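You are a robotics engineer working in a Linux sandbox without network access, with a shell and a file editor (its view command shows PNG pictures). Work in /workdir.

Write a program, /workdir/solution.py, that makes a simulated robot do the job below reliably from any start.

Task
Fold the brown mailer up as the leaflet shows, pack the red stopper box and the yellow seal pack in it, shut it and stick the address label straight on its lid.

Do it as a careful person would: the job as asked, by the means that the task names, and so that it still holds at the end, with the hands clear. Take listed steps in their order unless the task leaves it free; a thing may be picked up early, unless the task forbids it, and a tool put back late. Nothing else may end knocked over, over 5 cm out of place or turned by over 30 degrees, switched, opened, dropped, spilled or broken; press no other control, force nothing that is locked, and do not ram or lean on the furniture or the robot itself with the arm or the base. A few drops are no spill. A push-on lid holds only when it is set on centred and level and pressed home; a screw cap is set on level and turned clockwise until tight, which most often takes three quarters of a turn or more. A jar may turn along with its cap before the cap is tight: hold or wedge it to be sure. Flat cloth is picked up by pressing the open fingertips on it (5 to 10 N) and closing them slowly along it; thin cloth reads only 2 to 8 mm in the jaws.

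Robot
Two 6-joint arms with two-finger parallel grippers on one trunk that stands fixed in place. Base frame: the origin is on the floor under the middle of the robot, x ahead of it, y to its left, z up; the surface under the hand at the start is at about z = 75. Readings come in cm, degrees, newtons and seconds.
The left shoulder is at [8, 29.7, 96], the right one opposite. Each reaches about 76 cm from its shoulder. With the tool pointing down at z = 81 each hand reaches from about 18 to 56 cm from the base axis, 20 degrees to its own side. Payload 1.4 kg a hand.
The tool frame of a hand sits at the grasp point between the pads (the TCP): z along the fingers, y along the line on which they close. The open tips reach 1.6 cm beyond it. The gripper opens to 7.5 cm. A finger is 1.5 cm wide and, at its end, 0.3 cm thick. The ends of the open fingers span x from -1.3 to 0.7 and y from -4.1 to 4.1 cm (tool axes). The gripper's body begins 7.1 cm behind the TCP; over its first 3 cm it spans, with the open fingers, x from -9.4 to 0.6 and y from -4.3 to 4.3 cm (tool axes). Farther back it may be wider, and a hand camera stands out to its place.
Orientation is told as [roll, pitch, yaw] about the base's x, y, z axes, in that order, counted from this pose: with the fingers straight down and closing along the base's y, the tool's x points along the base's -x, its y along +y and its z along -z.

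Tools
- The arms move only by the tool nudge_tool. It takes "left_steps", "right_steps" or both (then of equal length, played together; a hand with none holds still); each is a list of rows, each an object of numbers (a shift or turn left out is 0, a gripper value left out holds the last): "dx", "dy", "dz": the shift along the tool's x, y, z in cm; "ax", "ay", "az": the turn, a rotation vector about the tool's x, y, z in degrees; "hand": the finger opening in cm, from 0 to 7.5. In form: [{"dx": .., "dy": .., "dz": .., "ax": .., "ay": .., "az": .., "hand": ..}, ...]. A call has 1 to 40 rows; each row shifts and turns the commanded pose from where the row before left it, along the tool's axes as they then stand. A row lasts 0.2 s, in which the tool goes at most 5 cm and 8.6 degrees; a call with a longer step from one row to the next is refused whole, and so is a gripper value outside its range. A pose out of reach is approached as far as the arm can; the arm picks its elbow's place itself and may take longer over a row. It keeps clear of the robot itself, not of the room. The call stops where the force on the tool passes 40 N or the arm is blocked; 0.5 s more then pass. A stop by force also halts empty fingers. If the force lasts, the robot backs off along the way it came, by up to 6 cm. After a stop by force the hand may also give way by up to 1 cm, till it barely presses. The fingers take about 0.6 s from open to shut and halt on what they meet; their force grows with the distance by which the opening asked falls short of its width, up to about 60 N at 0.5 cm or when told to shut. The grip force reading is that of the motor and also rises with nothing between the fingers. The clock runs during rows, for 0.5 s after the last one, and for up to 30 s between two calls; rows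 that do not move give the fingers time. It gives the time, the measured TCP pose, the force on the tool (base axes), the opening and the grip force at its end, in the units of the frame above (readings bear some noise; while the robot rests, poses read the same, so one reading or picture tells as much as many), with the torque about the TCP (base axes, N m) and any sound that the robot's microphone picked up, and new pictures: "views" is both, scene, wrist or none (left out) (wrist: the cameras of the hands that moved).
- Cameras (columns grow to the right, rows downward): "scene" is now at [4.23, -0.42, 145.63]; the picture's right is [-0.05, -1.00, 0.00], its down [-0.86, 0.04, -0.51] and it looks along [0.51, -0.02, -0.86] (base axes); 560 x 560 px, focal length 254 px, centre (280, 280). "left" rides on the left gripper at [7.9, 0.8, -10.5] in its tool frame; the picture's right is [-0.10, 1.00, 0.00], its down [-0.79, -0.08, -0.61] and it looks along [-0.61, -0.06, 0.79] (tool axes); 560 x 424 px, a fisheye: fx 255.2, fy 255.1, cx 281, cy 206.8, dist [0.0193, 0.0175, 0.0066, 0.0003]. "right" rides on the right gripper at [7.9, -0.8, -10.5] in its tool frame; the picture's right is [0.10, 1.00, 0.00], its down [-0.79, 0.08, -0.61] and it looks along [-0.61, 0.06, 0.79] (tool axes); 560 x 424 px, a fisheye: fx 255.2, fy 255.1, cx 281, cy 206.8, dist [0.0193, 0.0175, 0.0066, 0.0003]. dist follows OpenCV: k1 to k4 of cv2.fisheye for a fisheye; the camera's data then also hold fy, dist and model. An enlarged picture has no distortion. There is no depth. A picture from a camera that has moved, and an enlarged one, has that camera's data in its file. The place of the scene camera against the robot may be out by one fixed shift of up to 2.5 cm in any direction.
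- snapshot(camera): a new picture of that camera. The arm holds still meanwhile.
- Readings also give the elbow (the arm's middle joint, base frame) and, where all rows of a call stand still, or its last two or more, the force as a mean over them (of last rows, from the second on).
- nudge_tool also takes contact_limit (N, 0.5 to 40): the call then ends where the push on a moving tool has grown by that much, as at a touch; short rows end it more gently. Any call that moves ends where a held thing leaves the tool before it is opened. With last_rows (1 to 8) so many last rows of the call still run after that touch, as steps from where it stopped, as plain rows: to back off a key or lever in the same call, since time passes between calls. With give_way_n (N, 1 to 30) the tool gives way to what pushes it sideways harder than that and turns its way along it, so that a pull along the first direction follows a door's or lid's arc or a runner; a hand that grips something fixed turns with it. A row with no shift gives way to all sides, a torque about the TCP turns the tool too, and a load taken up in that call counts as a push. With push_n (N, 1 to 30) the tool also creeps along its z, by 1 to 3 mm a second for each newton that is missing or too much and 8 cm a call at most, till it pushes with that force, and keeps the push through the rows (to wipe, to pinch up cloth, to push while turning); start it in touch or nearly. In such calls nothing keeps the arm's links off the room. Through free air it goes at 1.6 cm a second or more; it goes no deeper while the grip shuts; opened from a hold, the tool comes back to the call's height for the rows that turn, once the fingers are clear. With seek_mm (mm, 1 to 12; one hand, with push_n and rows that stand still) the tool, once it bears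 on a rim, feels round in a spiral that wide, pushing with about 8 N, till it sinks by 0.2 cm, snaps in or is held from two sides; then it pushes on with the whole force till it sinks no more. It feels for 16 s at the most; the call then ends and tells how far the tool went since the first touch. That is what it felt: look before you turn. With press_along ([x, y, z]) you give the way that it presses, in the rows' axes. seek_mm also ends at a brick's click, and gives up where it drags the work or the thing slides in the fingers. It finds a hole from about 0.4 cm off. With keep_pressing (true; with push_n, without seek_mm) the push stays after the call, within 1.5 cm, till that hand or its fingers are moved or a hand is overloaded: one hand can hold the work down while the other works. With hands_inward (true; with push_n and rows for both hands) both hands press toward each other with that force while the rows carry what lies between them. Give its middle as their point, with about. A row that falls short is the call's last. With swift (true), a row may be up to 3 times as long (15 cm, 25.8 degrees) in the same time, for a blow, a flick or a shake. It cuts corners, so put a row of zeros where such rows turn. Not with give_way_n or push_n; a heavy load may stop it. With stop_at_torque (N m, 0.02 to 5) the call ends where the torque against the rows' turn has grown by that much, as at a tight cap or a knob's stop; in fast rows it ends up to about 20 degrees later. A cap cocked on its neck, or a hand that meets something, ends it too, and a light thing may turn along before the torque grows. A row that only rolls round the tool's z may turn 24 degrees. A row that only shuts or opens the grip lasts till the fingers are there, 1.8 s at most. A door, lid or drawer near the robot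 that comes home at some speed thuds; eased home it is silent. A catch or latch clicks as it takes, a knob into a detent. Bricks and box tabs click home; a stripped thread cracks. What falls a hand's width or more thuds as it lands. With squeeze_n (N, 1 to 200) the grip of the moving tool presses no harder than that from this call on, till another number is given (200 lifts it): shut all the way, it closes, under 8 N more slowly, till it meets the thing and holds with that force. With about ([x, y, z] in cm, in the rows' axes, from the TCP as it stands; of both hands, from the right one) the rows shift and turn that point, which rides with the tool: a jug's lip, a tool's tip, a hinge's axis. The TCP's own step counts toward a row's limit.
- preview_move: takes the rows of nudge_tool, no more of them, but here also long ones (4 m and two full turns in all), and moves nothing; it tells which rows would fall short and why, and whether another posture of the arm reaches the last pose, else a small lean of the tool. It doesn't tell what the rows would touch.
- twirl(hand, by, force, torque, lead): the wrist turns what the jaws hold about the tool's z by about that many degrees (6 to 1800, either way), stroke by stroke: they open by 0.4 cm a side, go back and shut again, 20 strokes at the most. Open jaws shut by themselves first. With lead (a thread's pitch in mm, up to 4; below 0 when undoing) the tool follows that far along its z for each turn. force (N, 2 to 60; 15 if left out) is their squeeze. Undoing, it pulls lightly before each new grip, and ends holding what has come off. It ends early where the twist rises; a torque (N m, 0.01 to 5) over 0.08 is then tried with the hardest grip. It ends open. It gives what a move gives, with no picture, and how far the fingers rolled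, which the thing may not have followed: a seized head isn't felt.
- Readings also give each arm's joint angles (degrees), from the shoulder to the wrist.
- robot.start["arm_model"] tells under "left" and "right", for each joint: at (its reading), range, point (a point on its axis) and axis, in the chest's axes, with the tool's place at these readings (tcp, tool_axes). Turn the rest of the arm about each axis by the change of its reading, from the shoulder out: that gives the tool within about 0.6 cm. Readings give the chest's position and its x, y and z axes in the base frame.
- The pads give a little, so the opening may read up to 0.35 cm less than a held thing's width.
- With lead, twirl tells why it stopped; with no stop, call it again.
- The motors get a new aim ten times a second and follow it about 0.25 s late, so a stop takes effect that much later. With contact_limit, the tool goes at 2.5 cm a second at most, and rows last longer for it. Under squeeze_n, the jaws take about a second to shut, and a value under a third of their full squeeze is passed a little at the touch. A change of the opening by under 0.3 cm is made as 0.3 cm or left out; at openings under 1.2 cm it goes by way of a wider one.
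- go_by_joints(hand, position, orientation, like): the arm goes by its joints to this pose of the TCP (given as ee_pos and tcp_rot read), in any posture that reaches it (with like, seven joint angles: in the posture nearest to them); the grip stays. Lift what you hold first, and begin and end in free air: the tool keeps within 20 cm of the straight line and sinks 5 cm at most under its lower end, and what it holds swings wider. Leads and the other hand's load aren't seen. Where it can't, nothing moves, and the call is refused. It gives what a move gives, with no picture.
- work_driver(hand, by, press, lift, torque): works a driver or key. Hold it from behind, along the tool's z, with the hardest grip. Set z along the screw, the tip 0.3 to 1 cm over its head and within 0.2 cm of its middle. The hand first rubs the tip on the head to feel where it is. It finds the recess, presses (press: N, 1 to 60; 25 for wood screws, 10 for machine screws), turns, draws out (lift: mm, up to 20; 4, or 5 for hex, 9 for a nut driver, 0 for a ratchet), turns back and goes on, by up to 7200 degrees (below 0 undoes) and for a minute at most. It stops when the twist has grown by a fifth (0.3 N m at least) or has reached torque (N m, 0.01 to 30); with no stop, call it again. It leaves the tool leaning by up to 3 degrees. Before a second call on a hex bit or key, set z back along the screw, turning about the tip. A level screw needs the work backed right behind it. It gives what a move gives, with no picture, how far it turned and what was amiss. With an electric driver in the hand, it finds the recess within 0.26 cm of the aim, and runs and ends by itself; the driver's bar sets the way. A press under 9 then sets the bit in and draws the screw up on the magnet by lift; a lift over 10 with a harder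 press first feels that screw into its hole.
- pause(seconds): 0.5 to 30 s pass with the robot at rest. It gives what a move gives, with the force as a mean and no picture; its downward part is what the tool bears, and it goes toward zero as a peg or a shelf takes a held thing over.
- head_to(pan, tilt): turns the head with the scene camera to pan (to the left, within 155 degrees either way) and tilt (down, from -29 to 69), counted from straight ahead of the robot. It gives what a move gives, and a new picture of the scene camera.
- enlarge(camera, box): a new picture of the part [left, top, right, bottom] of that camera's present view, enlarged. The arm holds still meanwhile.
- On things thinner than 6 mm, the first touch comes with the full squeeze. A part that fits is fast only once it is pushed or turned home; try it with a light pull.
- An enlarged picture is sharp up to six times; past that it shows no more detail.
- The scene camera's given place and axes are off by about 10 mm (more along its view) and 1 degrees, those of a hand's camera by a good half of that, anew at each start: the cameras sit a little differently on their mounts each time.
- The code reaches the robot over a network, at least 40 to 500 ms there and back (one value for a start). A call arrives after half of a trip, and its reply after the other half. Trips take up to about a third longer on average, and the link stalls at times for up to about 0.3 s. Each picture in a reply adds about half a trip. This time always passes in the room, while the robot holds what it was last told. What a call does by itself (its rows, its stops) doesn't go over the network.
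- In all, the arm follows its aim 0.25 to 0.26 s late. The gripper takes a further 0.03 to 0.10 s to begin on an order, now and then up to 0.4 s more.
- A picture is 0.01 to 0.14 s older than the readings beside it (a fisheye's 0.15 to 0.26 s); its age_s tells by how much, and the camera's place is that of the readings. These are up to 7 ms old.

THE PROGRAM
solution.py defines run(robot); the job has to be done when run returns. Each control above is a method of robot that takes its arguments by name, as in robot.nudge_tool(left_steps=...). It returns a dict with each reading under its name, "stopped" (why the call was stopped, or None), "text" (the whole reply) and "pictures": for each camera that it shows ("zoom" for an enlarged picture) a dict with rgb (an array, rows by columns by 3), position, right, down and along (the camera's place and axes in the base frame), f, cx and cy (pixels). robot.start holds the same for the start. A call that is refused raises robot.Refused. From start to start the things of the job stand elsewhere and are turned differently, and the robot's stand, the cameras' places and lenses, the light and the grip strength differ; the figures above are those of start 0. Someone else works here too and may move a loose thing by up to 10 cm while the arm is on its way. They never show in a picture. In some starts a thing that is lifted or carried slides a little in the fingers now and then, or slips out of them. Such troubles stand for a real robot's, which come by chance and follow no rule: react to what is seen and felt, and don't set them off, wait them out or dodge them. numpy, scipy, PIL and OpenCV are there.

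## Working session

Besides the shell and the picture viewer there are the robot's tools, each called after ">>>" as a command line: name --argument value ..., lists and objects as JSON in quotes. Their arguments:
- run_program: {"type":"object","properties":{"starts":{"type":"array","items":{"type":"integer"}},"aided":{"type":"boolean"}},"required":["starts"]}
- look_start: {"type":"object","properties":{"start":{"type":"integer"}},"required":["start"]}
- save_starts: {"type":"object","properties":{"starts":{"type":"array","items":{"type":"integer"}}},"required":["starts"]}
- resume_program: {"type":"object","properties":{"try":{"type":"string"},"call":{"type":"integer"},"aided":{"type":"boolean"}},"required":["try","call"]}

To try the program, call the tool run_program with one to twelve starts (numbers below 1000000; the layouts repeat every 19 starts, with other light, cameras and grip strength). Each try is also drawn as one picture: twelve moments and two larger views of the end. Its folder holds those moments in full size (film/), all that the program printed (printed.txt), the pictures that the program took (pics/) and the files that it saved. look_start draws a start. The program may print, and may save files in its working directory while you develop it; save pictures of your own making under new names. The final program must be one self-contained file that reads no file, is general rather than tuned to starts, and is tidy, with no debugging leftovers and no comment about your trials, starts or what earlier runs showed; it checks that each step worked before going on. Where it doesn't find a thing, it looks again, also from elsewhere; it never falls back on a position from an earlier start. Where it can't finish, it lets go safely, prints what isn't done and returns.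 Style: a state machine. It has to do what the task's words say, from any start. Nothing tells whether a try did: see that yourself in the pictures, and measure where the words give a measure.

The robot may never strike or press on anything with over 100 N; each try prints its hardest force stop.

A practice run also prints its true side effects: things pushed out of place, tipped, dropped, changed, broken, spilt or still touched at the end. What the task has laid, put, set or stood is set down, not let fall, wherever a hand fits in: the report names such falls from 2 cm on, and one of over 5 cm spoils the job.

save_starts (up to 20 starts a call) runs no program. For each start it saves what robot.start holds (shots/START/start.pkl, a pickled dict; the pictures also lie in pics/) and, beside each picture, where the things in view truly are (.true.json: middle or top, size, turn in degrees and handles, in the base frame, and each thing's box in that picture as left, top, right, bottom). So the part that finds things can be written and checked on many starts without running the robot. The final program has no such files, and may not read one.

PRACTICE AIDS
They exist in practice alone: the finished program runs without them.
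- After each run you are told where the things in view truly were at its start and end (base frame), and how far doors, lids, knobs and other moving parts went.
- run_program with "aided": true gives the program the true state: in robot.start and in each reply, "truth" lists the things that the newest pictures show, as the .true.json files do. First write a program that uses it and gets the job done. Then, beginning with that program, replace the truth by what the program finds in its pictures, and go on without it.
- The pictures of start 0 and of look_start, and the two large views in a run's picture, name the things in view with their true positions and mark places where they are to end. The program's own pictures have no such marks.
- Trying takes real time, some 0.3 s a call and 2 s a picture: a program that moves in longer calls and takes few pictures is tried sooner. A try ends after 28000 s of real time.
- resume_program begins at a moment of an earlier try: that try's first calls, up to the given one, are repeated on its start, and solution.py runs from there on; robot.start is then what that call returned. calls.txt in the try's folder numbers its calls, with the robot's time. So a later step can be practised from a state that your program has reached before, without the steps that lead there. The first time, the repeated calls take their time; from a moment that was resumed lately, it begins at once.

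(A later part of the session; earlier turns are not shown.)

```bash
cd /workdir/dev; sed -n 1,400p fin/g_job.py
```

```text
def both(crease, value):
    return {f"{hand} {crease}": value for hand in SIDE}


def flap(hand, outer, top, inner):
    return {f"{hand} outer wall": outer, f"{hand} wall top": top, f"{hand} inner wall": inner}


OPEN_BOX = {"front wall": 90, "back wall": 90, **both("front ear", 90), **both("back ear", 90),
            **flap("left", 90, 90, 90), **flap("right", 90, 90, 90)}
UNSEEN = ground((20, -60), (80, 60), 2, FEEDER[2] + 0.5).reshape(-1, 3)


class Bench:
    """What the robot knows of the work before it, and the skills that the steps share."""

    def __init__(self, robot):
        self.arms = Arms(robot)
        self.eyes = Eyes(self.arms)
        self.shape = self.room = self.zone = self.load = None
        self.items, self.stations, self.moved = {}, {}, set()

    @property
    def place(self):
        return vec(*self.shape.origin[:2], heading(self.shape.M[:, 0]))

    def side(self, hand):
        return Side(hand, self.shape.origin, self.shape.M)

    def angle(self, crease):
        return self.shape.angles.get(crease, 0)

    def card(self):
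        return card_points(self.shape.angles)

    def expect(self, angles=(), place=None):
        """Note what a move should have done to the mailer."""
        x, y, yaw = self.place if place is None else place
        self.shape = Shape(vec(x, y, TABLE), turn(EZ, yaw), {**self.shape.angles, **dict(angles)})

    def look(self, ranges=()):
        """See where the mailer is, and how the creases stand that may be anywhere within ranges."""
        ranges, points, fits = dict(ranges), put(self.card(), self.place), []
        low, high = points.min(0), points.max(0)
        for reach in (3, 12):
            view = self.eyes.close((low + high) / 2, (high - low).max() + 3 * reach + 4)
            shape = fit(view, self.shape, ranges, reach)[1]
            fits.append((share_met(view, shape), shape))
            if fits[-1][0] > 0.5:
                break
        share, shape = max(fits, key=lambda result: result[0])
        note("  look", share, vec(*shape.origin[:2], heading(shape.M[:, 0])), *[f"{n} {shape.angles[n]:.0f}" for n in ranges])
        if share < 0.3:
            raise Trouble("the mailer does not look as it should")
        self.expect({name: shape.angles[name] for name in ranges}, vec(*shape.origin[:2], heading(shape.M[:, 0])))

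    def confirm(self):
        """With a hand about to touch it, make sure that the mailer is still where it was."""
        before = self.place
        self.look()
        if not near(self.place, before, (1.2, 1.2, 4)):
            raise Trouble("the mailer has been moved")

    def find(self, name):
        known = self.items.get(name)
        item = known and self.eyes.item_near(name, self.shape, known.place)
        item = item or self.eyes.search(self.eyes.find_item, name, self.shape)
        if not item:
            raise Trouble(f"did not find the {name}")
        self.items[name] = item
        return item

    def obstacles(self, but=None):
        if self.room is None:
            return UNSEEN
        things = [item_points(item) for name, item in self.items.items() if name != but]
        return np.vstack([put(self.card(), self.place), self.room.fixed] + things)

    def travel(self, hand, pose, *more, want=3.0, but=None):
        self.arms.go(hand, *self.arms.way_to(hand, pose, self.obstacles(but), want), *more)

    def work(self, hand, strokes):
        for speed, way in strokes:
            self.arms.go(hand, *way, speed=speed)

    def reach(self, hand, strokes, confirm=False):
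        """Go through free air to where the strokes begin, and make them."""
        (speed, way), *rest = strokes
        if confirm or speed < 3:
            self.travel(hand, way[0])
            if confirm:
                self.confirm()
            self.work(hand, [(speed, way[1:])] * (len(way) > 1) + rest)
        else:
            self.travel(hand, *way)
            self.work(hand, rest)

    def together(self, strokes):
        """Both hands go to where their strokes begin, and make them in step."""
        for hand in SIDE:
            self.travel(hand, strokes[hand][0][1][0])
        self.confirm()
        for (speed, left), (_, right) in zip(strokes["left"], strokes["right"]):
            self.arms.move({"left": left, "right": right}, speed)

    def park(self, *hands):
        for hand in hands or SIDE:
            if np.linalg.norm(self.arms.aim(hand).p - parking(hand).p) > 0.1:
                self.travel(hand, parking(hand))
            self.arms.anchor(hand)

    def check_hold(self, hand):
        if not 0.08 < self.arms.opening(hand) < 1.5:
            raise Trouble(f"the {hand} hand has no hold on the card")

    def take(self, hand, grip, squeeze=200, confirm=True):
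        """Grip an upright part of the mailer from above. Gives the hand's pose."""
        self.reach(hand, [(3, from_above(grip))], confirm)
        self.arms.grip(hand, 0, squeeze)
        self.check_hold(hand)
        return opened(self.arms.pose(hand), 0)

    def release(self, hand, up=8.0, back=0.0):
        """Ease off, open the fingers and draw them away."""
        pose = self.arms.pose(hand)
        self.arms.go(hand, pose, speed=1)
        self.arms.grip(hand, 3)
        self.arms.go(hand, shifted(backed(pose, back), up * EZ), speed=2)

    def lift_off(self, hand, up=9.0):
        pose = self.arms.pose(hand)
        self.arms.go(hand, pose, shifted(pose, up * EZ), speed=2)

    def carry(self, hand, goal):
        aim = self.arms.aim(hand)
        self.arms.go(hand, *[carried(aim, self.place, place) for place in between(self.place, goal)[1:]], speed=1.5)
        self.expect(place=goal)
        self.check_hold(hand)

    def haul(self, hand, grip, goal, squeeze=200):
        """Take hold of the mailer and slide it to goal. The hand keeps its hold."""
        places = [] if near(self.place, goal, (1, 1, 3)) else self.room.path(self.card(), self.place, goal, hand, grip)
        self.take(hand, grip, squeeze)
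        for place in places:
            self.carry(hand, place)
        self.look()
        for _ in range(2):
            if near(self.place, goal, (1, 1, 3)):
                break
            self.carry(hand, goal)
            self.look()

    def pick(self, name, hand, grasp):
        item = self.items[name]
        pose = taking(grasp, item.place)
        self.travel(hand, shifted(pose, 4.5 * EZ))
        slack = self.arms.settle(hand, pose.p + 4.5 * EZ)
        self.arms.go(hand, shifted(pose, slack), speed=1)
        if self.arms.pose(hand).p[2] > pose.p[2] + 1.3:
            raise Trouble(f"a finger came down on something beside the {name}")
        self.arms.settle(hand, pose.p, 1)
        self.arms.grip(hand, 0, 25)
        if abs(self.arms.opening(hand) + 0.15 - item.size[1]) > 0.6:
            raise Trouble(f"did not get the {name} squarely")
        self.load = name, hand, grasp
        self.arms.go(hand, opened(shifted(pose, 5.5 * EZ), 0), speed=1)

    def check_load(self):
        name, hand, _ = self.load
        if self.arms.opening(hand) < self.items[name].size[1] - 1:
            self.load = None
            raise Trouble(f"the {name} slipped out of the fingers")

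    def set_down(self, place, heights, floor=0.0):
        """Lower the carried item onto place, by way of these heights, and open the fingers."""
        name, hand, grasp = self.load
        self.check_load()
        slack = self.arms.settle(hand, setting(grasp, place, heights[0]).p)
        for height in heights[1:]:
            pose = setting(grasp, place, height)
            self.arms.go(hand, shifted(pose, slack), speed=1)
            if self.arms.pose(hand).p[2] > pose.p[2] + 1.3:
                self.arms.go(hand, setting(grasp, place, heights[0]), speed=1)
                raise Trouble(f"the {name} met something on its way down")
        self.check_load()
        self.arms.settle(hand, setting(grasp, place, floor + 0.05).p, 2)
        self.arms.grip(hand, min(7.5, self.items[name].size[1] + (0.7 if floor else 2)))
        self.items[name], self.load = self.items[name]._replace(place=place), None

    def set_on_table(self, place):
        name, hand, grasp = self.load
        self.travel(hand, setting(grasp, place, 5.5), want=5.5, but=name)
        self.set_down(place, (5.5, 0.7))
        self.arms.go(hand, shifted(self.arms.aim(hand), 5.5 * EZ), speed=1.5)

    def packing_points(self, name):
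        """What will stand in the way when that item is taken to be packed."""
        others = [item_points(item) for other, item in self.items.items() if other != name]
        return np.vstack([put(card_points(OPEN_BOX), self.stations["lid"])] + others)

    def put_aside(self, name, busy):
        """Move an item off the busy points, to where it is easy to take. Tells whether there was a way to."""
        item = self.items[name]
        choice = find_grasp(self.room, item, self.obstacles(name), GRASPS, SIDE)
        busy = np.vstack([busy] + [item_points(thing) for other, thing in self.items.items() if other != name])
        place = choice and spare_place(self.room, item, *choice, busy, self.packing_points(name))
        note("aside", name, choice, item.place, place)
        if place is None:
            return False
        self.pick(name, *choice)
        self.set_on_table(place)
        self.moved.add(name)
        self.park()
        return True

    def clear(self, places):
        """Put aside the items that lie where the mailer will pass."""
        busy = np.vstack([self.zone, sweep(self.card()[::3], [self.place, *places])])
        tree = cKDTree(busy[:, :2])
        for name in SIZES:
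            if tree.query(item_points(self.find(name))[:, :2])[0].min() < (0.3 if name in self.moved else 1.5):
                self.put_aside(name, busy)

    def let_go(self):
        """After trouble: put back what is carried, free the fingers and take the hands away."""
        def free(hand):
            pose, opening = self.arms.pose(hand), self.arms.opening(hand)
            if np.linalg.norm(pose.p - parking(hand).p) > 3:
                self.arms.go(hand, pose, speed=1)
                self.arms.grip(hand, min(7.5, opening + 2 * (opening > 0.05)))
                self.arms.go(hand, backed(pose, 3), shifted(backed(pose, 5), 4 * EZ), speed=1)

        steps = [lambda: self.load and self.set_on_table(self.items[self.load[0]].place)]
        steps += [functools.partial(step, hand) for step in (free, self.park) for hand in ("right", "left")]
        for step in steps:
            try:
                step()
            except Trouble as trouble:
                print("While letting go:", trouble)
        self.load = None


class Job(Bench):
    """The state machine.

    A state starts with the hands parked. It looks whether its step is done and, if so, gives the next state.
    If not, it does the step and gives itself, so that the result is checked.
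    """

    def __init__(self, robot):
        super().__init__(robot)
        self.visits, self.latched = Counter(), set()

    def run(self):
        state = self.survey
        while state:
            self.visits[state] += 1
            note("==", state.__name__, self.visits[state], "t", self.arms.now["time"])
            if self.visits[state] > self.TRIES.get(state.__name__, 6):
                steps = list(self.LEFT_TO_DO)
                print("Not done:", "; ".join(self.LEFT_TO_DO[step] for step in steps[steps.index(state.__name__):]))
                return
            try:
                self.park()
                state = state()
            except Trouble as trouble:
                print(f"Trouble in {state.__name__}: {trouble}")
                note("TROUBLE", trouble)
                self.let_go()

    TRIES = {"survey": 3, "fold_back_ears": 14, "fold_front_ears": 7, "pack": 10}
    LEFT_TO_DO = {
        "survey": "finding the things", "fold_back_ears": "the back ears", "raise_front_wall": "the front wall",
        "fold_front_ears": "the front ears", "roll_left_side": "the back and left walls",
        "roll_right_side": "the right wall", "pack": "packing", "shut_lid": "shutting the lid", "stick_label": "the label"}

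    def survey(self):
        """Find everything, get cameras and hands to agree, and choose where each step is done."""
        self.room = None
        for self.eyes.gaze in GAZES:
            self.eyes.wide()
            self.shape = self.eyes.find_blank()
            if self.shape:
                break
        else:
            raise Trouble("did not find the flat mailer")
        sightings = {hand: self.sight(hand) for hand in SIDE}
        self.confirm()
        self.expect(place=self.place + self.eyes.calibrate(sightings))
        label = self.eyes.search(self.eyes.find_label)
        if label is None:
            raise Trouble("did not find the label")
        self.room = self.eyes.map_room(self.shape, [self.find(name) for name in SIZES], label)
        self.plan()
        return self.fold_back_ears

    def sight(self, hand):
        seen = []
        for spot, lean in POSTURES:
            if len(seen) < 3:
                self.travel(hand, Side.of(hand, np.zeros(3)).tip(spot, lean))
                seen += filter(None, [self.eyes.sight(hand, self.shape)])
        self.park(hand)
        if len(seen) < 2:
            raise Trouble(f"the {hand} hand's camera did not see the mailer")
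        return seen

    def plan(self):
        half_done = card_points({**OPEN_BOX, **flap("right", 0, 0, 0)})[::3]
        wishes = {"front wall": ((43, 2, 0), FLAT, front_wall_needs),
                  "front ears": ((37, 0, 0), FLAT, front_ears_needs),
                  "lid": ((43, 7, 0), card_points(OPEN_BOX)[::3], lid_needs)}
        self.stations = {name: self.room.station(*wish) for name, wish in wishes.items()}
        self.stations["left side"] = self.room.station(self.stations["front ears"] + (3, 0, 0), FLAT, left_side_needs)
        self.stations["right side"] = self.room.station(self.stations["lid"], half_done, right_side_needs)
        note("stations", *self.stations.values())
        scoop = poses_of(side_scoop(Side.of("left", self.stations["left side"])))
        places = [self.stations[name] for name in ("front wall", "front ears", "left side")]
        self.zone = np.vstack([sweep(FLAT, places), put(half_done, self.stations["right side"]),
                               [pose.p + vec(x, 1, 0) for pose in scoop for x in (-1, 2, 5)]])

    def fold_back_ears(self):
        self.look(both("back ear", (0, 110)))
        flat = [hand for hand in SIDE if self.angle(hand + " back ear") < 74]
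        if not flat:
            return self.raise_front_wall
        for hand, lean in itertools.product(flat, (4, 14)):
            if self.room.allows(back_ear_needs(hand, lean, self.place)):
                self.clear([self.place])
                self.fold_back_ear(hand, lean)
                return self.fold_back_ears
        goal = self.room.station((35, 2, 0), FLAT, both_ears_needs)
        hand = OTHER[flat[0]]
        if len(flat) == 1 and self.room.admits(hand, ear_grip(self.side(hand))):
            self.clear([goal])
            self.haul(hand, ear_grip(self.side(hand)), goal)
            self.release(hand)
        else:
            pair, goal = shoves(self.room, self.place, goal)[0]
            note("shove", pair, goal)
            self.clear([goal])
            self.together({hand: peg_shove(hand, pair, self.place, goal) for hand in SIDE})
            self.expect(place=goal)
        return self.fold_back_ears

    def fold_back_ear(self, hand, lean):
        ear, holder = hand + " back ear", OTHER[hand]
        self.reach(holder, ear_hold(self.side(holder), lean), confirm=True)
        self.look()
        for drag in (5, 6.5, 8):
            if self.angle(ear) < 8:
                self.reach(hand, ear_lift(self.side(hand), lean, drag))
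                self.expect({ear: 10})
                self.look({ear: (0, 35)})
        if self.angle(ear) < 8:
            raise Trouble(f"the {ear} did not come up")
        self.reach(hand, ear_fold(self.side(hand), lean))
        self.expect({ear: 88})
        self.lift_off(holder)

    def raise_front_wall(self):
        self.look({"front wall": (0, 110)})
        wall = self.angle("front wall")
        if wall > (84.5 if self.visits[self.raise_front_wall] < 4 else 80):
            return self.fold_front_ears
        station, start = self.stations["front wall"], wall
        if wall < 15 or not self.room.allows(front_wall_needs(self.place)):
            self.clear([station])
            self.haul("left", ear_grip(self.side("left")), station)
            if wall < 15:
                self.scoop_front_wall()
            self.release("left")
        self.reach("left", base_hold(self.side("left")))
        self.look({"front wall": (0, 45)} if wall < 15 else ())
        strokes = wall_fold(self.side("right"), 22 if wall < 15 else max(start, 36), wall > 70)
        (self.work if wall < 15 else self.reach)("right", strokes)
        self.expect({"front wall": 88, **both("front ear", -20)})
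        self.lift_off("left", 11)
        self.park()
        self.look(both("front ear", (-50, 10)))
        return self.raise_front_wall

    def scoop_front_wall(self):
        """The left hand tips the blank up by its ear, so that a finger of the right one gets under the front wall."""
        above, under = wall_scoop(self.side("right"))
        level = self.arms.aim("left")
        self.reach("right", [above])
        self.arms.go("left", nose_up(self.side("left"), level), speed=0.6)
        self.work("right", [under])
        self.arms.go("left", level, speed=0.6)
        self.expect({"front wall": 22}, self.place + (1, 0, 0))

    def fold_front_ears(self):
        self.look(both("front ear", (-50, 110)))
        open_ears = [hand for hand in SIDE if self.angle(hand + " front ear") < 70]
        if not open_ears:
            return self.roll_left_side
        hand = open_ears[0]
        ear, holder, station = hand + " front ear", OTHER[hand], self.stations["front ears"]
        self.clear([station])
```

```bash
cd /workdir/dev; sed -n 400,740p fin/g_job.py; cat fin/z_dev.py fin/z_run.py; cat b.sh
```

```text
        self.clear([station])
        self.haul(holder, ear_grip(self.side(holder), 25 if hand == "left" else 8), station)
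        strokes = front_ear_fold(self.side(hand), max(10, self.angle(ear)))
        self.reach(hand, strokes[:2])
        self.check_hold(hand)
        self.work(hand, strokes[2:])
        self.expect({ear: 86})
        self.release(holder)
        return self.fold_front_ears

    def side_is_done(self, hand, more=()):
        self.look({**dict(more), **flap(hand, (0, 92), (0, 95), (-10, 110))})
        if hand in self.latched and self.angle(hand + " outer wall") > 80:
            self.expect({**flap(hand, 90, 90, 90), hand + " front ear": 90, hand + " back ear": 90})
            return True
        self.latched.discard(hand)
        return False

    def roll_left_side(self):
        if self.side_is_done("left", {"back wall": (0, 95)}):
            return self.roll_right_side
        self.clear([self.stations["left side"]])
        self.raise_back_wall()
        self.roll_side("left", 15)
        self.release("right")
        return self.roll_left_side

    def raise_back_wall(self):
        """The left hand starts the back wall by its ear; the right one takes over and holds it upright."""
        first = self.angle("back wall") < 22
        if first:
            station = self.stations["front ears"]
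            if not near(self.place, station, (1.5, 2.5, 7)):
                self.haul("left", ear_grip(self.side("left")), station)
                self.release("left")
            side = self.side("left")
            grip = self.take("left", ear_grip(side, -2))
            self.arms.go("left", *[back_wall_at(side, grip, 0, angle) for angle in (0, 15, 38)], speed=0.8)
            self.expect({"back wall": 37})
            self.look({"back wall": (15, 50)})
        side, start = self.side("right"), self.angle("back wall")
        grip = self.take("right", ear_grip(side, start - 36, start), confirm=not first)
        self.arms.go("right", back_wall_at(side, grip, start, start), speed=0.8)
        if first:
            self.release("left", 0, 7)
            self.arms.go("left", Pose(self.arms.aim("left").p + side.along(-3, -10, 3), self.side("left").tool(0, 10, 20)))
        slide, aim = np.clip(self.stations["left side"][0] - self.place[0], 0, 4), 88
        steps = zip(np.linspace(start, aim, 5), np.linspace(0, slide, 5))
        self.arms.go("right", *[back_wall_at(side, grip, start, angle, 4, shift) for angle, shift in steps], speed=0.8)
        self.expect({"back wall": 87}, self.place + (0.8 * slide, 0, 0))
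        for tolerance in (1.5, 2, 2.5, 3.5):
            self.check_hold("right")
            self.look({"back wall": (65, 98)})
            if abs(self.angle("back wall") - 88) < tolerance:
                return
            aim += 88 - self.angle("back wall")
            self.arms.go("right", back_wall_at(side, grip, start, aim, 5, slide), speed=0.8)
        raise Trouble("the back wall did not come upright")

    def roll_right_side(self):
        if self.side_is_done("right"):
            self.expect(OPEN_BOX)
            return self.pack
        self.haul("left", wall_grip(self.side("left")), self.stations["right side"], 25)
        self.roll_side("right", 20)
        self.release("left", 7)
        return self.roll_right_side

    def roll_side(self, hand, tilt):
        """With the other hand holding the mailer: roll a side flap over the ears and seat its tabs."""
        holder, outer, clicks = OTHER[hand], hand + " outer wall", self.arms.clicks
        if self.angle(outer) > 80:
            last = side_roll(self.side(hand))[0][1][-1]
            self.reach(hand, [(1.5, [shifted(last, 7 * EZ), last])])
        else:
            above, under = side_scoop(self.side(hand))
            level, flat = self.arms.aim(holder), self.angle(outer) < 25
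            self.reach(hand, [above])
            if flat:
                self.arms.go(holder, leaned(self.side(holder), level, tilt), speed=0.6)
            self.work(hand, [under])
            if flat:
                self.arms.go(holder, level, speed=0.6)
                self.expect({outer: 17})
                self.look({outer: (0, 35)})
            self.work(hand, side_roll(self.side(hand)))
            self.expect({**flap(hand, 90, 92, 55), hand + " front ear": 90, hand + " back ear": 90})
            self.look({hand + " wall top": (0, 100), hand + " inner wall": (0, 100)})
            if self.angle(hand + " wall top") + self.angle(hand + " inner wall") < 70:
                raise Trouble(f"the {hand} flap did not roll over")
        self.work(hand, side_clinch(self.side(hand)))
        self.expect(flap(hand, 90, 80, 100))
        self.seat_tabs(hand, clicks)
        self.arms.grip(hand, 2.2)
        side = self.side(hand)
        self.arms.go(hand, palm(side, 0, 2.2, 2.5), opened(wall_grip(side), 2.2), speed=1)
        self.arms.go(hand, opened(shifted(wall_grip(side), 7 * EZ), 3), speed=2)
        if self.arms.clicks > clicks:
            self.latched.add(hand)
            self.expect(flap(hand, 90, 90, 90))

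    def seat_tabs(self, hand, clicks):
        """Press the wall's top with the jaws lightly shut, till its tabs click into their slots."""
        for force in (13, 16, 20):
            self.look()
            side = self.side(hand)
            self.arms.grip(hand, 0, 5)
            self.arms.go(hand, palm(side, 4), palm(side, force), speed=0.4)
            if self.arms.clicks == clicks:
                rocked = [swung(palm(side, force), side.at(0, 9.5, 7.5), turn(side.M @ EX, a)) for a in (4, -4, 0)]
                self.arms.go(hand, *rocked, speed=0.3)
            if self.arms.clicks > clicks:
                return
            self.arms.go(hand, opened(self.arms.pose(hand), 0), speed=1)
            self.arms.grip(hand, 0)

    def pack(self):
        self.look()
        if not near(self.place, self.stations["lid"], (2, 2.5, 6)):
            self.haul("left", wall_grip(self.side("left")), self.stations["lid"], 25)
            self.release("left", 7)
            return self.pack
        for name, v in SEATS.items():
            item = self.find(name)
            u_low, v_low, _ = self.side("left").local(put(corners(item.size), item.place)).min(0)
            u_high, v_high, _ = self.side("left").local(put(corners(item.size), item.place)).max(0)
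            inside = abs(u_low + u_high) < 10 and abs(v_low + v_high) < 16
            note("seat", name, vec(u_low, u_high, v_low, v_high))
            if inside and u_low > -5.4 and -8.2 < v_low and v_high < (8.2 if v > 0 else 0.4):
                continue
            choice = find_grasp(self.room, item, self.obstacles(name), PACKING)
            if choice:
                self.put_in(name, choice[1], v)
            elif inside:
                continue
            elif not self.put_aside(name, put(self.card(), self.place)):
                raise Trouble(f"found no way to take the {name}")
            return self.pack
        return self.shut_lid

    def put_in(self, name, grasp, v):
        self.pick(name, "left", grasp)
        way = packing_way(grasp, self.place, v)
        self.travel("left", way[0], want=5.5, but=name)
        self.check_load()
        self.look()
        self.arms.go("left", *packing_way(grasp, self.place, v), speed=2)
        self.set_down(vec(*put(vec(0.4, v, 0), self.place)[:2], self.place[2]), (9.2, 5, 1.1), CARD)
        out = shifted(self.arms.aim("left"), self.side("left").along(-1, -0.4 * np.sign(v), 10))
        self.arms.go("left", out, speed=1.2)
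        self.arms.go("left", shifted(out, self.side("left").along(-3.5, 16 - v, 2)))

    def shut_lid(self):
        self.look({"lid": (-10, 95), "tuck flap": (-15, 100), **both("lid wing", (-5, 95))})
        lid = self.angle("lid")
        if lid > 84:
            self.expect({"lid": 90, "tuck flap": 90, **both("lid wing", 90)})
            return self.stick_label
        if lid > 58:
            raise Trouble("the tuck flap is outside the front wall")
        if lid < 18 or min(self.angle(hand + " lid wing") for hand in SIDE) < 70:
            self.fold_wings()
        elif lid < 40:
            self.lower_lid()
        if self.angle("lid") < 36:
            raise Trouble("the lid did not stay down")
        holder = self.side("left")
        self.reach("left", brace(holder))
        self.crease_tuck(holder)
        self.tuck_in(holder)
        return self.shut_lid

    def fold_wings(self):
        lid = max(self.angle("lid"), -4)
        self.together({hand: wing_fold(self.side(hand), min(self.angle(hand + " lid wing"), 65), lid) for hand in SIDE})
        for hand in SIDE:
            self.check_hold(hand)
        self.expect({"lid": 47, "tuck flap": -5, **both("lid wing", 90)})
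        self.arms.go("right", wing_grip(self.side("right"), 95, 49, down=5))
        self.leave_wing("left")
        self.lower_lid(held=True)

    def leave_wing(self, hand):
        pose = self.arms.pose(hand)
        self.arms.go(hand, pose)
        self.arms.grip(hand, 1.5)
        self.arms.go(hand, backed(pose, 5.5), speed=1)
        self.arms.go(hand, shifted(backed(pose, 5.5), self.side(hand).along(3, 5, 3)))

    def lower_lid(self, held=False):
        """A fingertip bends the lid down so far that it springs back to half shut."""
        self.look({"lid": (15, 60)})
        side, lid = self.side("left"), self.angle("lid")
        self.reach("left", [(3, [on_lid(side, lid, gap=4), on_lid(side, lid, gap=1)]), (0.6, [on_lid(side, lid, 2.5)])])
        if held:
            self.leave_wing("right")
        goal, force = 66, 4
        for _ in range(2):
            steps = zip(np.linspace(lid, goal, 4), np.linspace(2.5, force, 4))
            self.arms.go("left", *[on_lid(side, *step) for step in steps], speed=0.8)
            for _ in range(3):
                u, _, z = side.local(self.arms.point("left", LID_TOUCH)) - HINGE
                short = goal - 1 - np.degrees(np.arctan2(-u, z))
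                note("lid short", short, force)
                if not 2.5 < short < 30:
                    break
                force += short / 3
                self.arms.go("left", on_lid(side, goal, force), speed=0.5)
            self.arms.go("left", *[on_lid(side, goal, force)] * 3, on_lid(side, goal), on_lid(side, 42, gap=2), speed=1)
            self.expect({"lid": 44, "tuck flap": 0})
            self.look({"lid": (15, 60)})
            side, lid = self.side("left"), self.angle("lid")
            if lid > 41:
                break
            goal += min(10, 47 - lid)

    def braced(self, holder, stroke, pushes):
        """The right hand makes a stroke while the left one pushes back on the lid's hinge."""
        self.arms.move({"right": stroke[1], "left": [bracing(holder, push) for push in pushes]}, stroke[0])

    def crease_tuck(self, holder):
        self.look({"lid": (30, 58)})
        if self.angle("tuck flap") < 8:
            strokes = tuck_start(self.side("right"), self.angle("lid"), self.angle("tuck flap"))
            self.reach("right", strokes[:2])
            self.check_hold("right")
            self.work("right", strokes[2:])
            self.expect({"lid": 45, "tuck flap": 12})
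            self.look({"lid": (30, 58), "tuck flap": (0, 30)})
        for _ in range(3):
            if self.angle("tuck flap") > 42:
                return
            approach, fold, away = tuck_fold(self.side("right"), self.angle("lid"), self.angle("tuck flap"))
            self.reach("right", [approach])
            self.braced(holder, fold, (2.5, 3.5, 4))
            self.braced(holder, away, (2, 1.5))
            self.expect({"lid": 44, "tuck flap": 50})
            self.look({"lid": (25, 62), "tuck flap": (0, 75)})
        if self.angle("tuck flap") <= 42:
            raise Trouble("the tuck flap did not take a crease")

    def tuck_in(self, holder):
        """Push the tuck flap under, take that corner between the fingers and lead it down behind the front wall."""
        side, start, extra = self.side("right"), np.clip(self.angle("lid"), 40, 48), np.zeros(3)

        def lag(lid):
            """How far the near finger is off its spot on the flap; the force is put right by that."""
            tip = side.local(self.arms.point("right", side.finger(-1, self.arms.opening("right"))))
            off = (tuck_spot(lid) - tip) * (1, 0, 1)
            extra[:] += np.clip(off, -1.5, 1.5) * (1.07, 0, 2.67) * (np.abs(off) > 0.25)
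            note("lag", lid, off, extra)
            return off

        def corner(lid, opening, down=0.0):
            force = TUCK_PUSH * slant(lid + TUCKED + 90) + down * slant(lid + 90) + extra
            return near_finger(side, tuck_spot(lid), 32 + (lid - start) / 2, opening, force)

        approach, under = tuck_under(side, self.angle("lid"), self.angle("tuck flap"), start)
        self.reach("right", [approach])
        self.braced(holder, under, np.linspace(2, 4, 6))
        for _ in range(4):
            if lag(start) @ slant(start + TUCKED + 90) < 0.5:
                break
            self.arms.go("right", corner(start, 5.6), speed=0.5)
        else:
            raise Trouble("the tuck flap did not go under the lid")
        span = 3.8 / np.sin(np.radians(122 - start)) + 0.2
        self.arms.go("right", *[corner(start, opening) for opening in (5.2, span + 0.4, span)], speed=0.5)
        lag(start)
        for step in range(1, 9):
            lid = min(start + 7 * step, 67)
            self.arms.go("right", corner(lid, span, min(3, 1.5 * step)), speed=0.5)
            if lag(lid)[2] > -0.5 and lid == 67:
                break
        over, home = lid_home(side, 67)
        self.braced(holder, over, (1, 0))
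        self.work("right", [home])
        self.expect({"lid": 90, "tuck flap": 90})
        self.arms.go("left", bracing(holder, None, 1), bracing(holder, None, 2, 8), speed=1.5)
        self.lift_off("right", 8)

    def stick_label(self):
        self.look({"lid": (60, 95)})
        if self.angle("lid") < 84:
            return self.shut_lid
        (u, v, askew), overlap = self.eyes.label_at(put(vec(0, -1.75, 7.5), self.place), self.shape.M)
        note("on lid", u, v, askew, overlap)
        if overlap > 0.7 and self.visits[self.stick_label] > 1:
            print(f"Done. The label lies {abs(askew):.0f} degrees off straight.")
            return None
        held = self.take_label()
        lay = label_lay(self.place, held)
        self.work("right", lay[:2])
        left = self.side("left")
        first = dab(left, 2, -0.5)
        self.reach("left", [(3, [shifted(first[0], 4.5 * EZ), first[0]]), (0.6, first[1:])])
        self.work("right", lay[2:])
        self.park("right")
        spots = ((0, -1.75), (-3.2, 0.2), (-3.2, -3.7), (0, -3.7), (3.2, -3.7), (3.2, 0.2))
        self.arms.go("left", first[1], first[0], speed=1)
        for spot in spots:
            above, on, pressing = dab(left, *spot)
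            self.arms.go("left", above, speed=2)
            self.arms.go("left", on, pressing, pressing, on, above, speed=0.7)
        self.lift_off("left", 6)
        return self.stick_label

    def take_label(self):
        """Peel the label off its feeder and bring it over the lid. Gives how it sits in the fingers."""
        label = self.eyes.search(self.eyes.find_label)
        if label is None:
            raise Trouble("did not find the label")
        for joints, azimuth, pitch in itertools.product((6, 2), (35, 28, 42, 20, 50), (20, 28, 35, 12)):
            pinch, held = label_pinch(label, azimuth, pitch)
            strokes = label_take(label, pinch)
            poses = poses_of(strokes + label_lay(self.place, held)) + [label_shown(self.place, held)]
            if all(self.room.admits("right", pose, -0.6, joints) for pose in poses):
                break
        else:
            raise Trouble("cannot reach the label")
        note("label grasp", azimuth, pitch, joints)
        self.reach("right", strokes[:2])
        self.arms.settle("right", pinch.p, 2)
        self.arms.grip("right", 0, 15)
        self.work("right", strokes[2:])
        self.look()
        self.travel("right", label_shown(self.place, held), want=8)
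        M = self.arms.pose("right").R @ held.axes
        (u, v, askew), overlap = self.eyes.label_at(self.arms.point("right", TIP) - M @ held.tip, M)
        note("in hand", u, v, askew, overlap)
        if overlap < 0.5:
            raise Trouble("the label is not in the fingers")
        if overlap < 0.75:
            return held
        return Held(held.axes @ turn(EZ, askew), (held.tip - vec(u, v, 0)) @ turn(EZ, askew))


def run(robot):
    job = Job(robot)
    job.run()
import pickle as _pickle, time as _time
_LOG = []
def note(*a):
    def f(x):
        if isinstance(x, (float, np.floating)): return '%.2f' % x
        if isinstance(x, np.ndarray): return str(np.round(x, 1).tolist()).replace(' ', '')
        return str(x)
    print(len(_LOG), *map(f, a), file=open('log.txt', 'a'))
class Logged:
    def __init__(s, robot):
        s.robot = robot; s.start = robot.start; s.Refused = robot.Refused; s.last = dict(robot.start); s.said = {}
    def __getattr__(s, name):
        def call(**k):
            r = getattr(s.robot, name)(**k); s.last.update(r)
            keep = {a: b for a, b in s.last.items() if a not in ('text', 'arm_model', 'heard', 'pictures', 'truth') and 'reach' not in a}
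            keep.update({a: b for a, b in r.items() if a != 'text'})
            _LOG.append((name, k, keep))
            for a, b in r.items():
                if (a in ('heard', 'stopped') and b) or 'out of reach' in a: note('  !!', a, str(b)[:170])
            for h in SIDE:
                if h + '_steps' in k:
                    p, R = vec(*r[h + '_ee_pos']), from_rpy(r[h + '_tcp_rot'])
                    note('   .', h[0], 't%.0f' % r['time'], 'tip', p + R @ TIP, 'F', vec(*r[h + '_ft_force']), 'o', r[h + '_opening'])
            if name == 'enlarge':
                out = []
                for t in [t for t in r.get('truth', []) if 'centre' in t]:
                    n = t['name'].replace('brown mailer', '').strip().replace('left ', 'L').replace('right ', 'R').replace('front ', 'f').replace('back ', 'b').replace(' wall', '').replace('lid wing', 'wing').replace(' flap', '')
                    v = round(t['now']) if 'now' in t else '%s %s %s' % (str(t['centre']).replace(' ', ''), t['yaw'] + (90 if n in ('', 'address label') else 0), t['tilt'])
                    if s.said.get(n, 0) != v: out.append('%s %s' % (n[:6] or 'M', v))
                    s.said[n] = v
                if out: note('  T', '; '.join(out))
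            return r
        return call
def save_log(): _pickle.dump(_LOG, open('log.pkl', 'wb'))
_CFG = dict(stop=None, troubles=4, resume=None, until=1500)
#CFG
class _Halt(Exception): pass
_STATES, _note, _JOB = {}, note, []
def _snap(j):
    a, e = j.arms, j.eyes
    return dict(shape=j.shape and (j.shape.origin, j.shape.M, dict(j.shape.angles)), room=j.room and (j.room.outline, j.room.fixed), zone=j.zone,
                items={n: tuple(i) for n, i in j.items.items()}, stations=dict(j.stations), moved=set(j.moved), latched=set(j.latched),
                skew=dict(a.skew), offset=dict(a.offset), told={h: tuple(p) for h, p in a.told.items()}, unsure=set(a.unsure), fix=e.fix, tint=e.tint, gaze=e.gaze,
                now={k: v for k, v in a.now.items() if k not in ('pictures', 'truth', 'text')})
def _restore(j, d):
    a, e = j.arms, j.eyes
    j.shape = Shape(*d['shape']); j.room = Room(a, *d['room']); j.zone = d['zone']; j.items = {n: Item(*i) for n, i in d['items'].items()}
    j.stations, j.moved, j.latched = d['stations'], d['moved'], d['latched']; a.skew, a.offset, a.unsure = d['skew'], d['offset'], d['unsure']
    a.told = {h: Pose(*p) for h, p in d['told'].items()}; e.fix, e.tint, e.gaze = d['fix'], d['tint'], d['gaze']; a.now.update(d['now'])
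def note(*a):
    _note(*a)
    if a[0] == '==':
        _STATES[len(_LOG)] = a[1], _snap(_JOB[0]); _pickle.dump(_STATES, open('states.pkl', 'wb'))
        if a[1] == _CFG['stop'] or a[4] > _CFG['until']: raise _Halt
    if a[0] == 'TROUBLE':
        _CFG['troubles'] -= 1
        if _CFG['troubles'] <= 0: raise _Halt
def run(robot):
    robot = Logged(robot); keep = None
    if _CFG['resume']:
        name, keep = _pickle.load(open('/workdir/runs/%s/states.pkl' % _CFG['resume'][0], 'rb'))[_CFG['resume'][1]]
        robot.start = {**keep['now'], **robot.start}; robot.last = dict(robot.start)
    job = Job(robot); _JOB.append(job)
    if keep:
        _restore(job, keep); job.eyes.wide()
        def survey(): return getattr(job, name)
        job.survey = survey
    try: job.run()
    except _Halt: pass
    finally: save_log()
#!/bin/bash
# b.sh [python statements that change _CFG]
cd /workdir/dev; python build.py fin/a_core.py fin/b_shape.py fin/c_arms.py fin/d_plan.py fin/e_eyes.py fin/f_moves.py fin/z_dev.py fin/g_job.py fin/z_run.py
[ -n "$1" ] && sed -i "s/^#CFG/_CFG.update($1)/" /workdir/solution.py; grep -n "^_CFG" /workdir/solution.py
```

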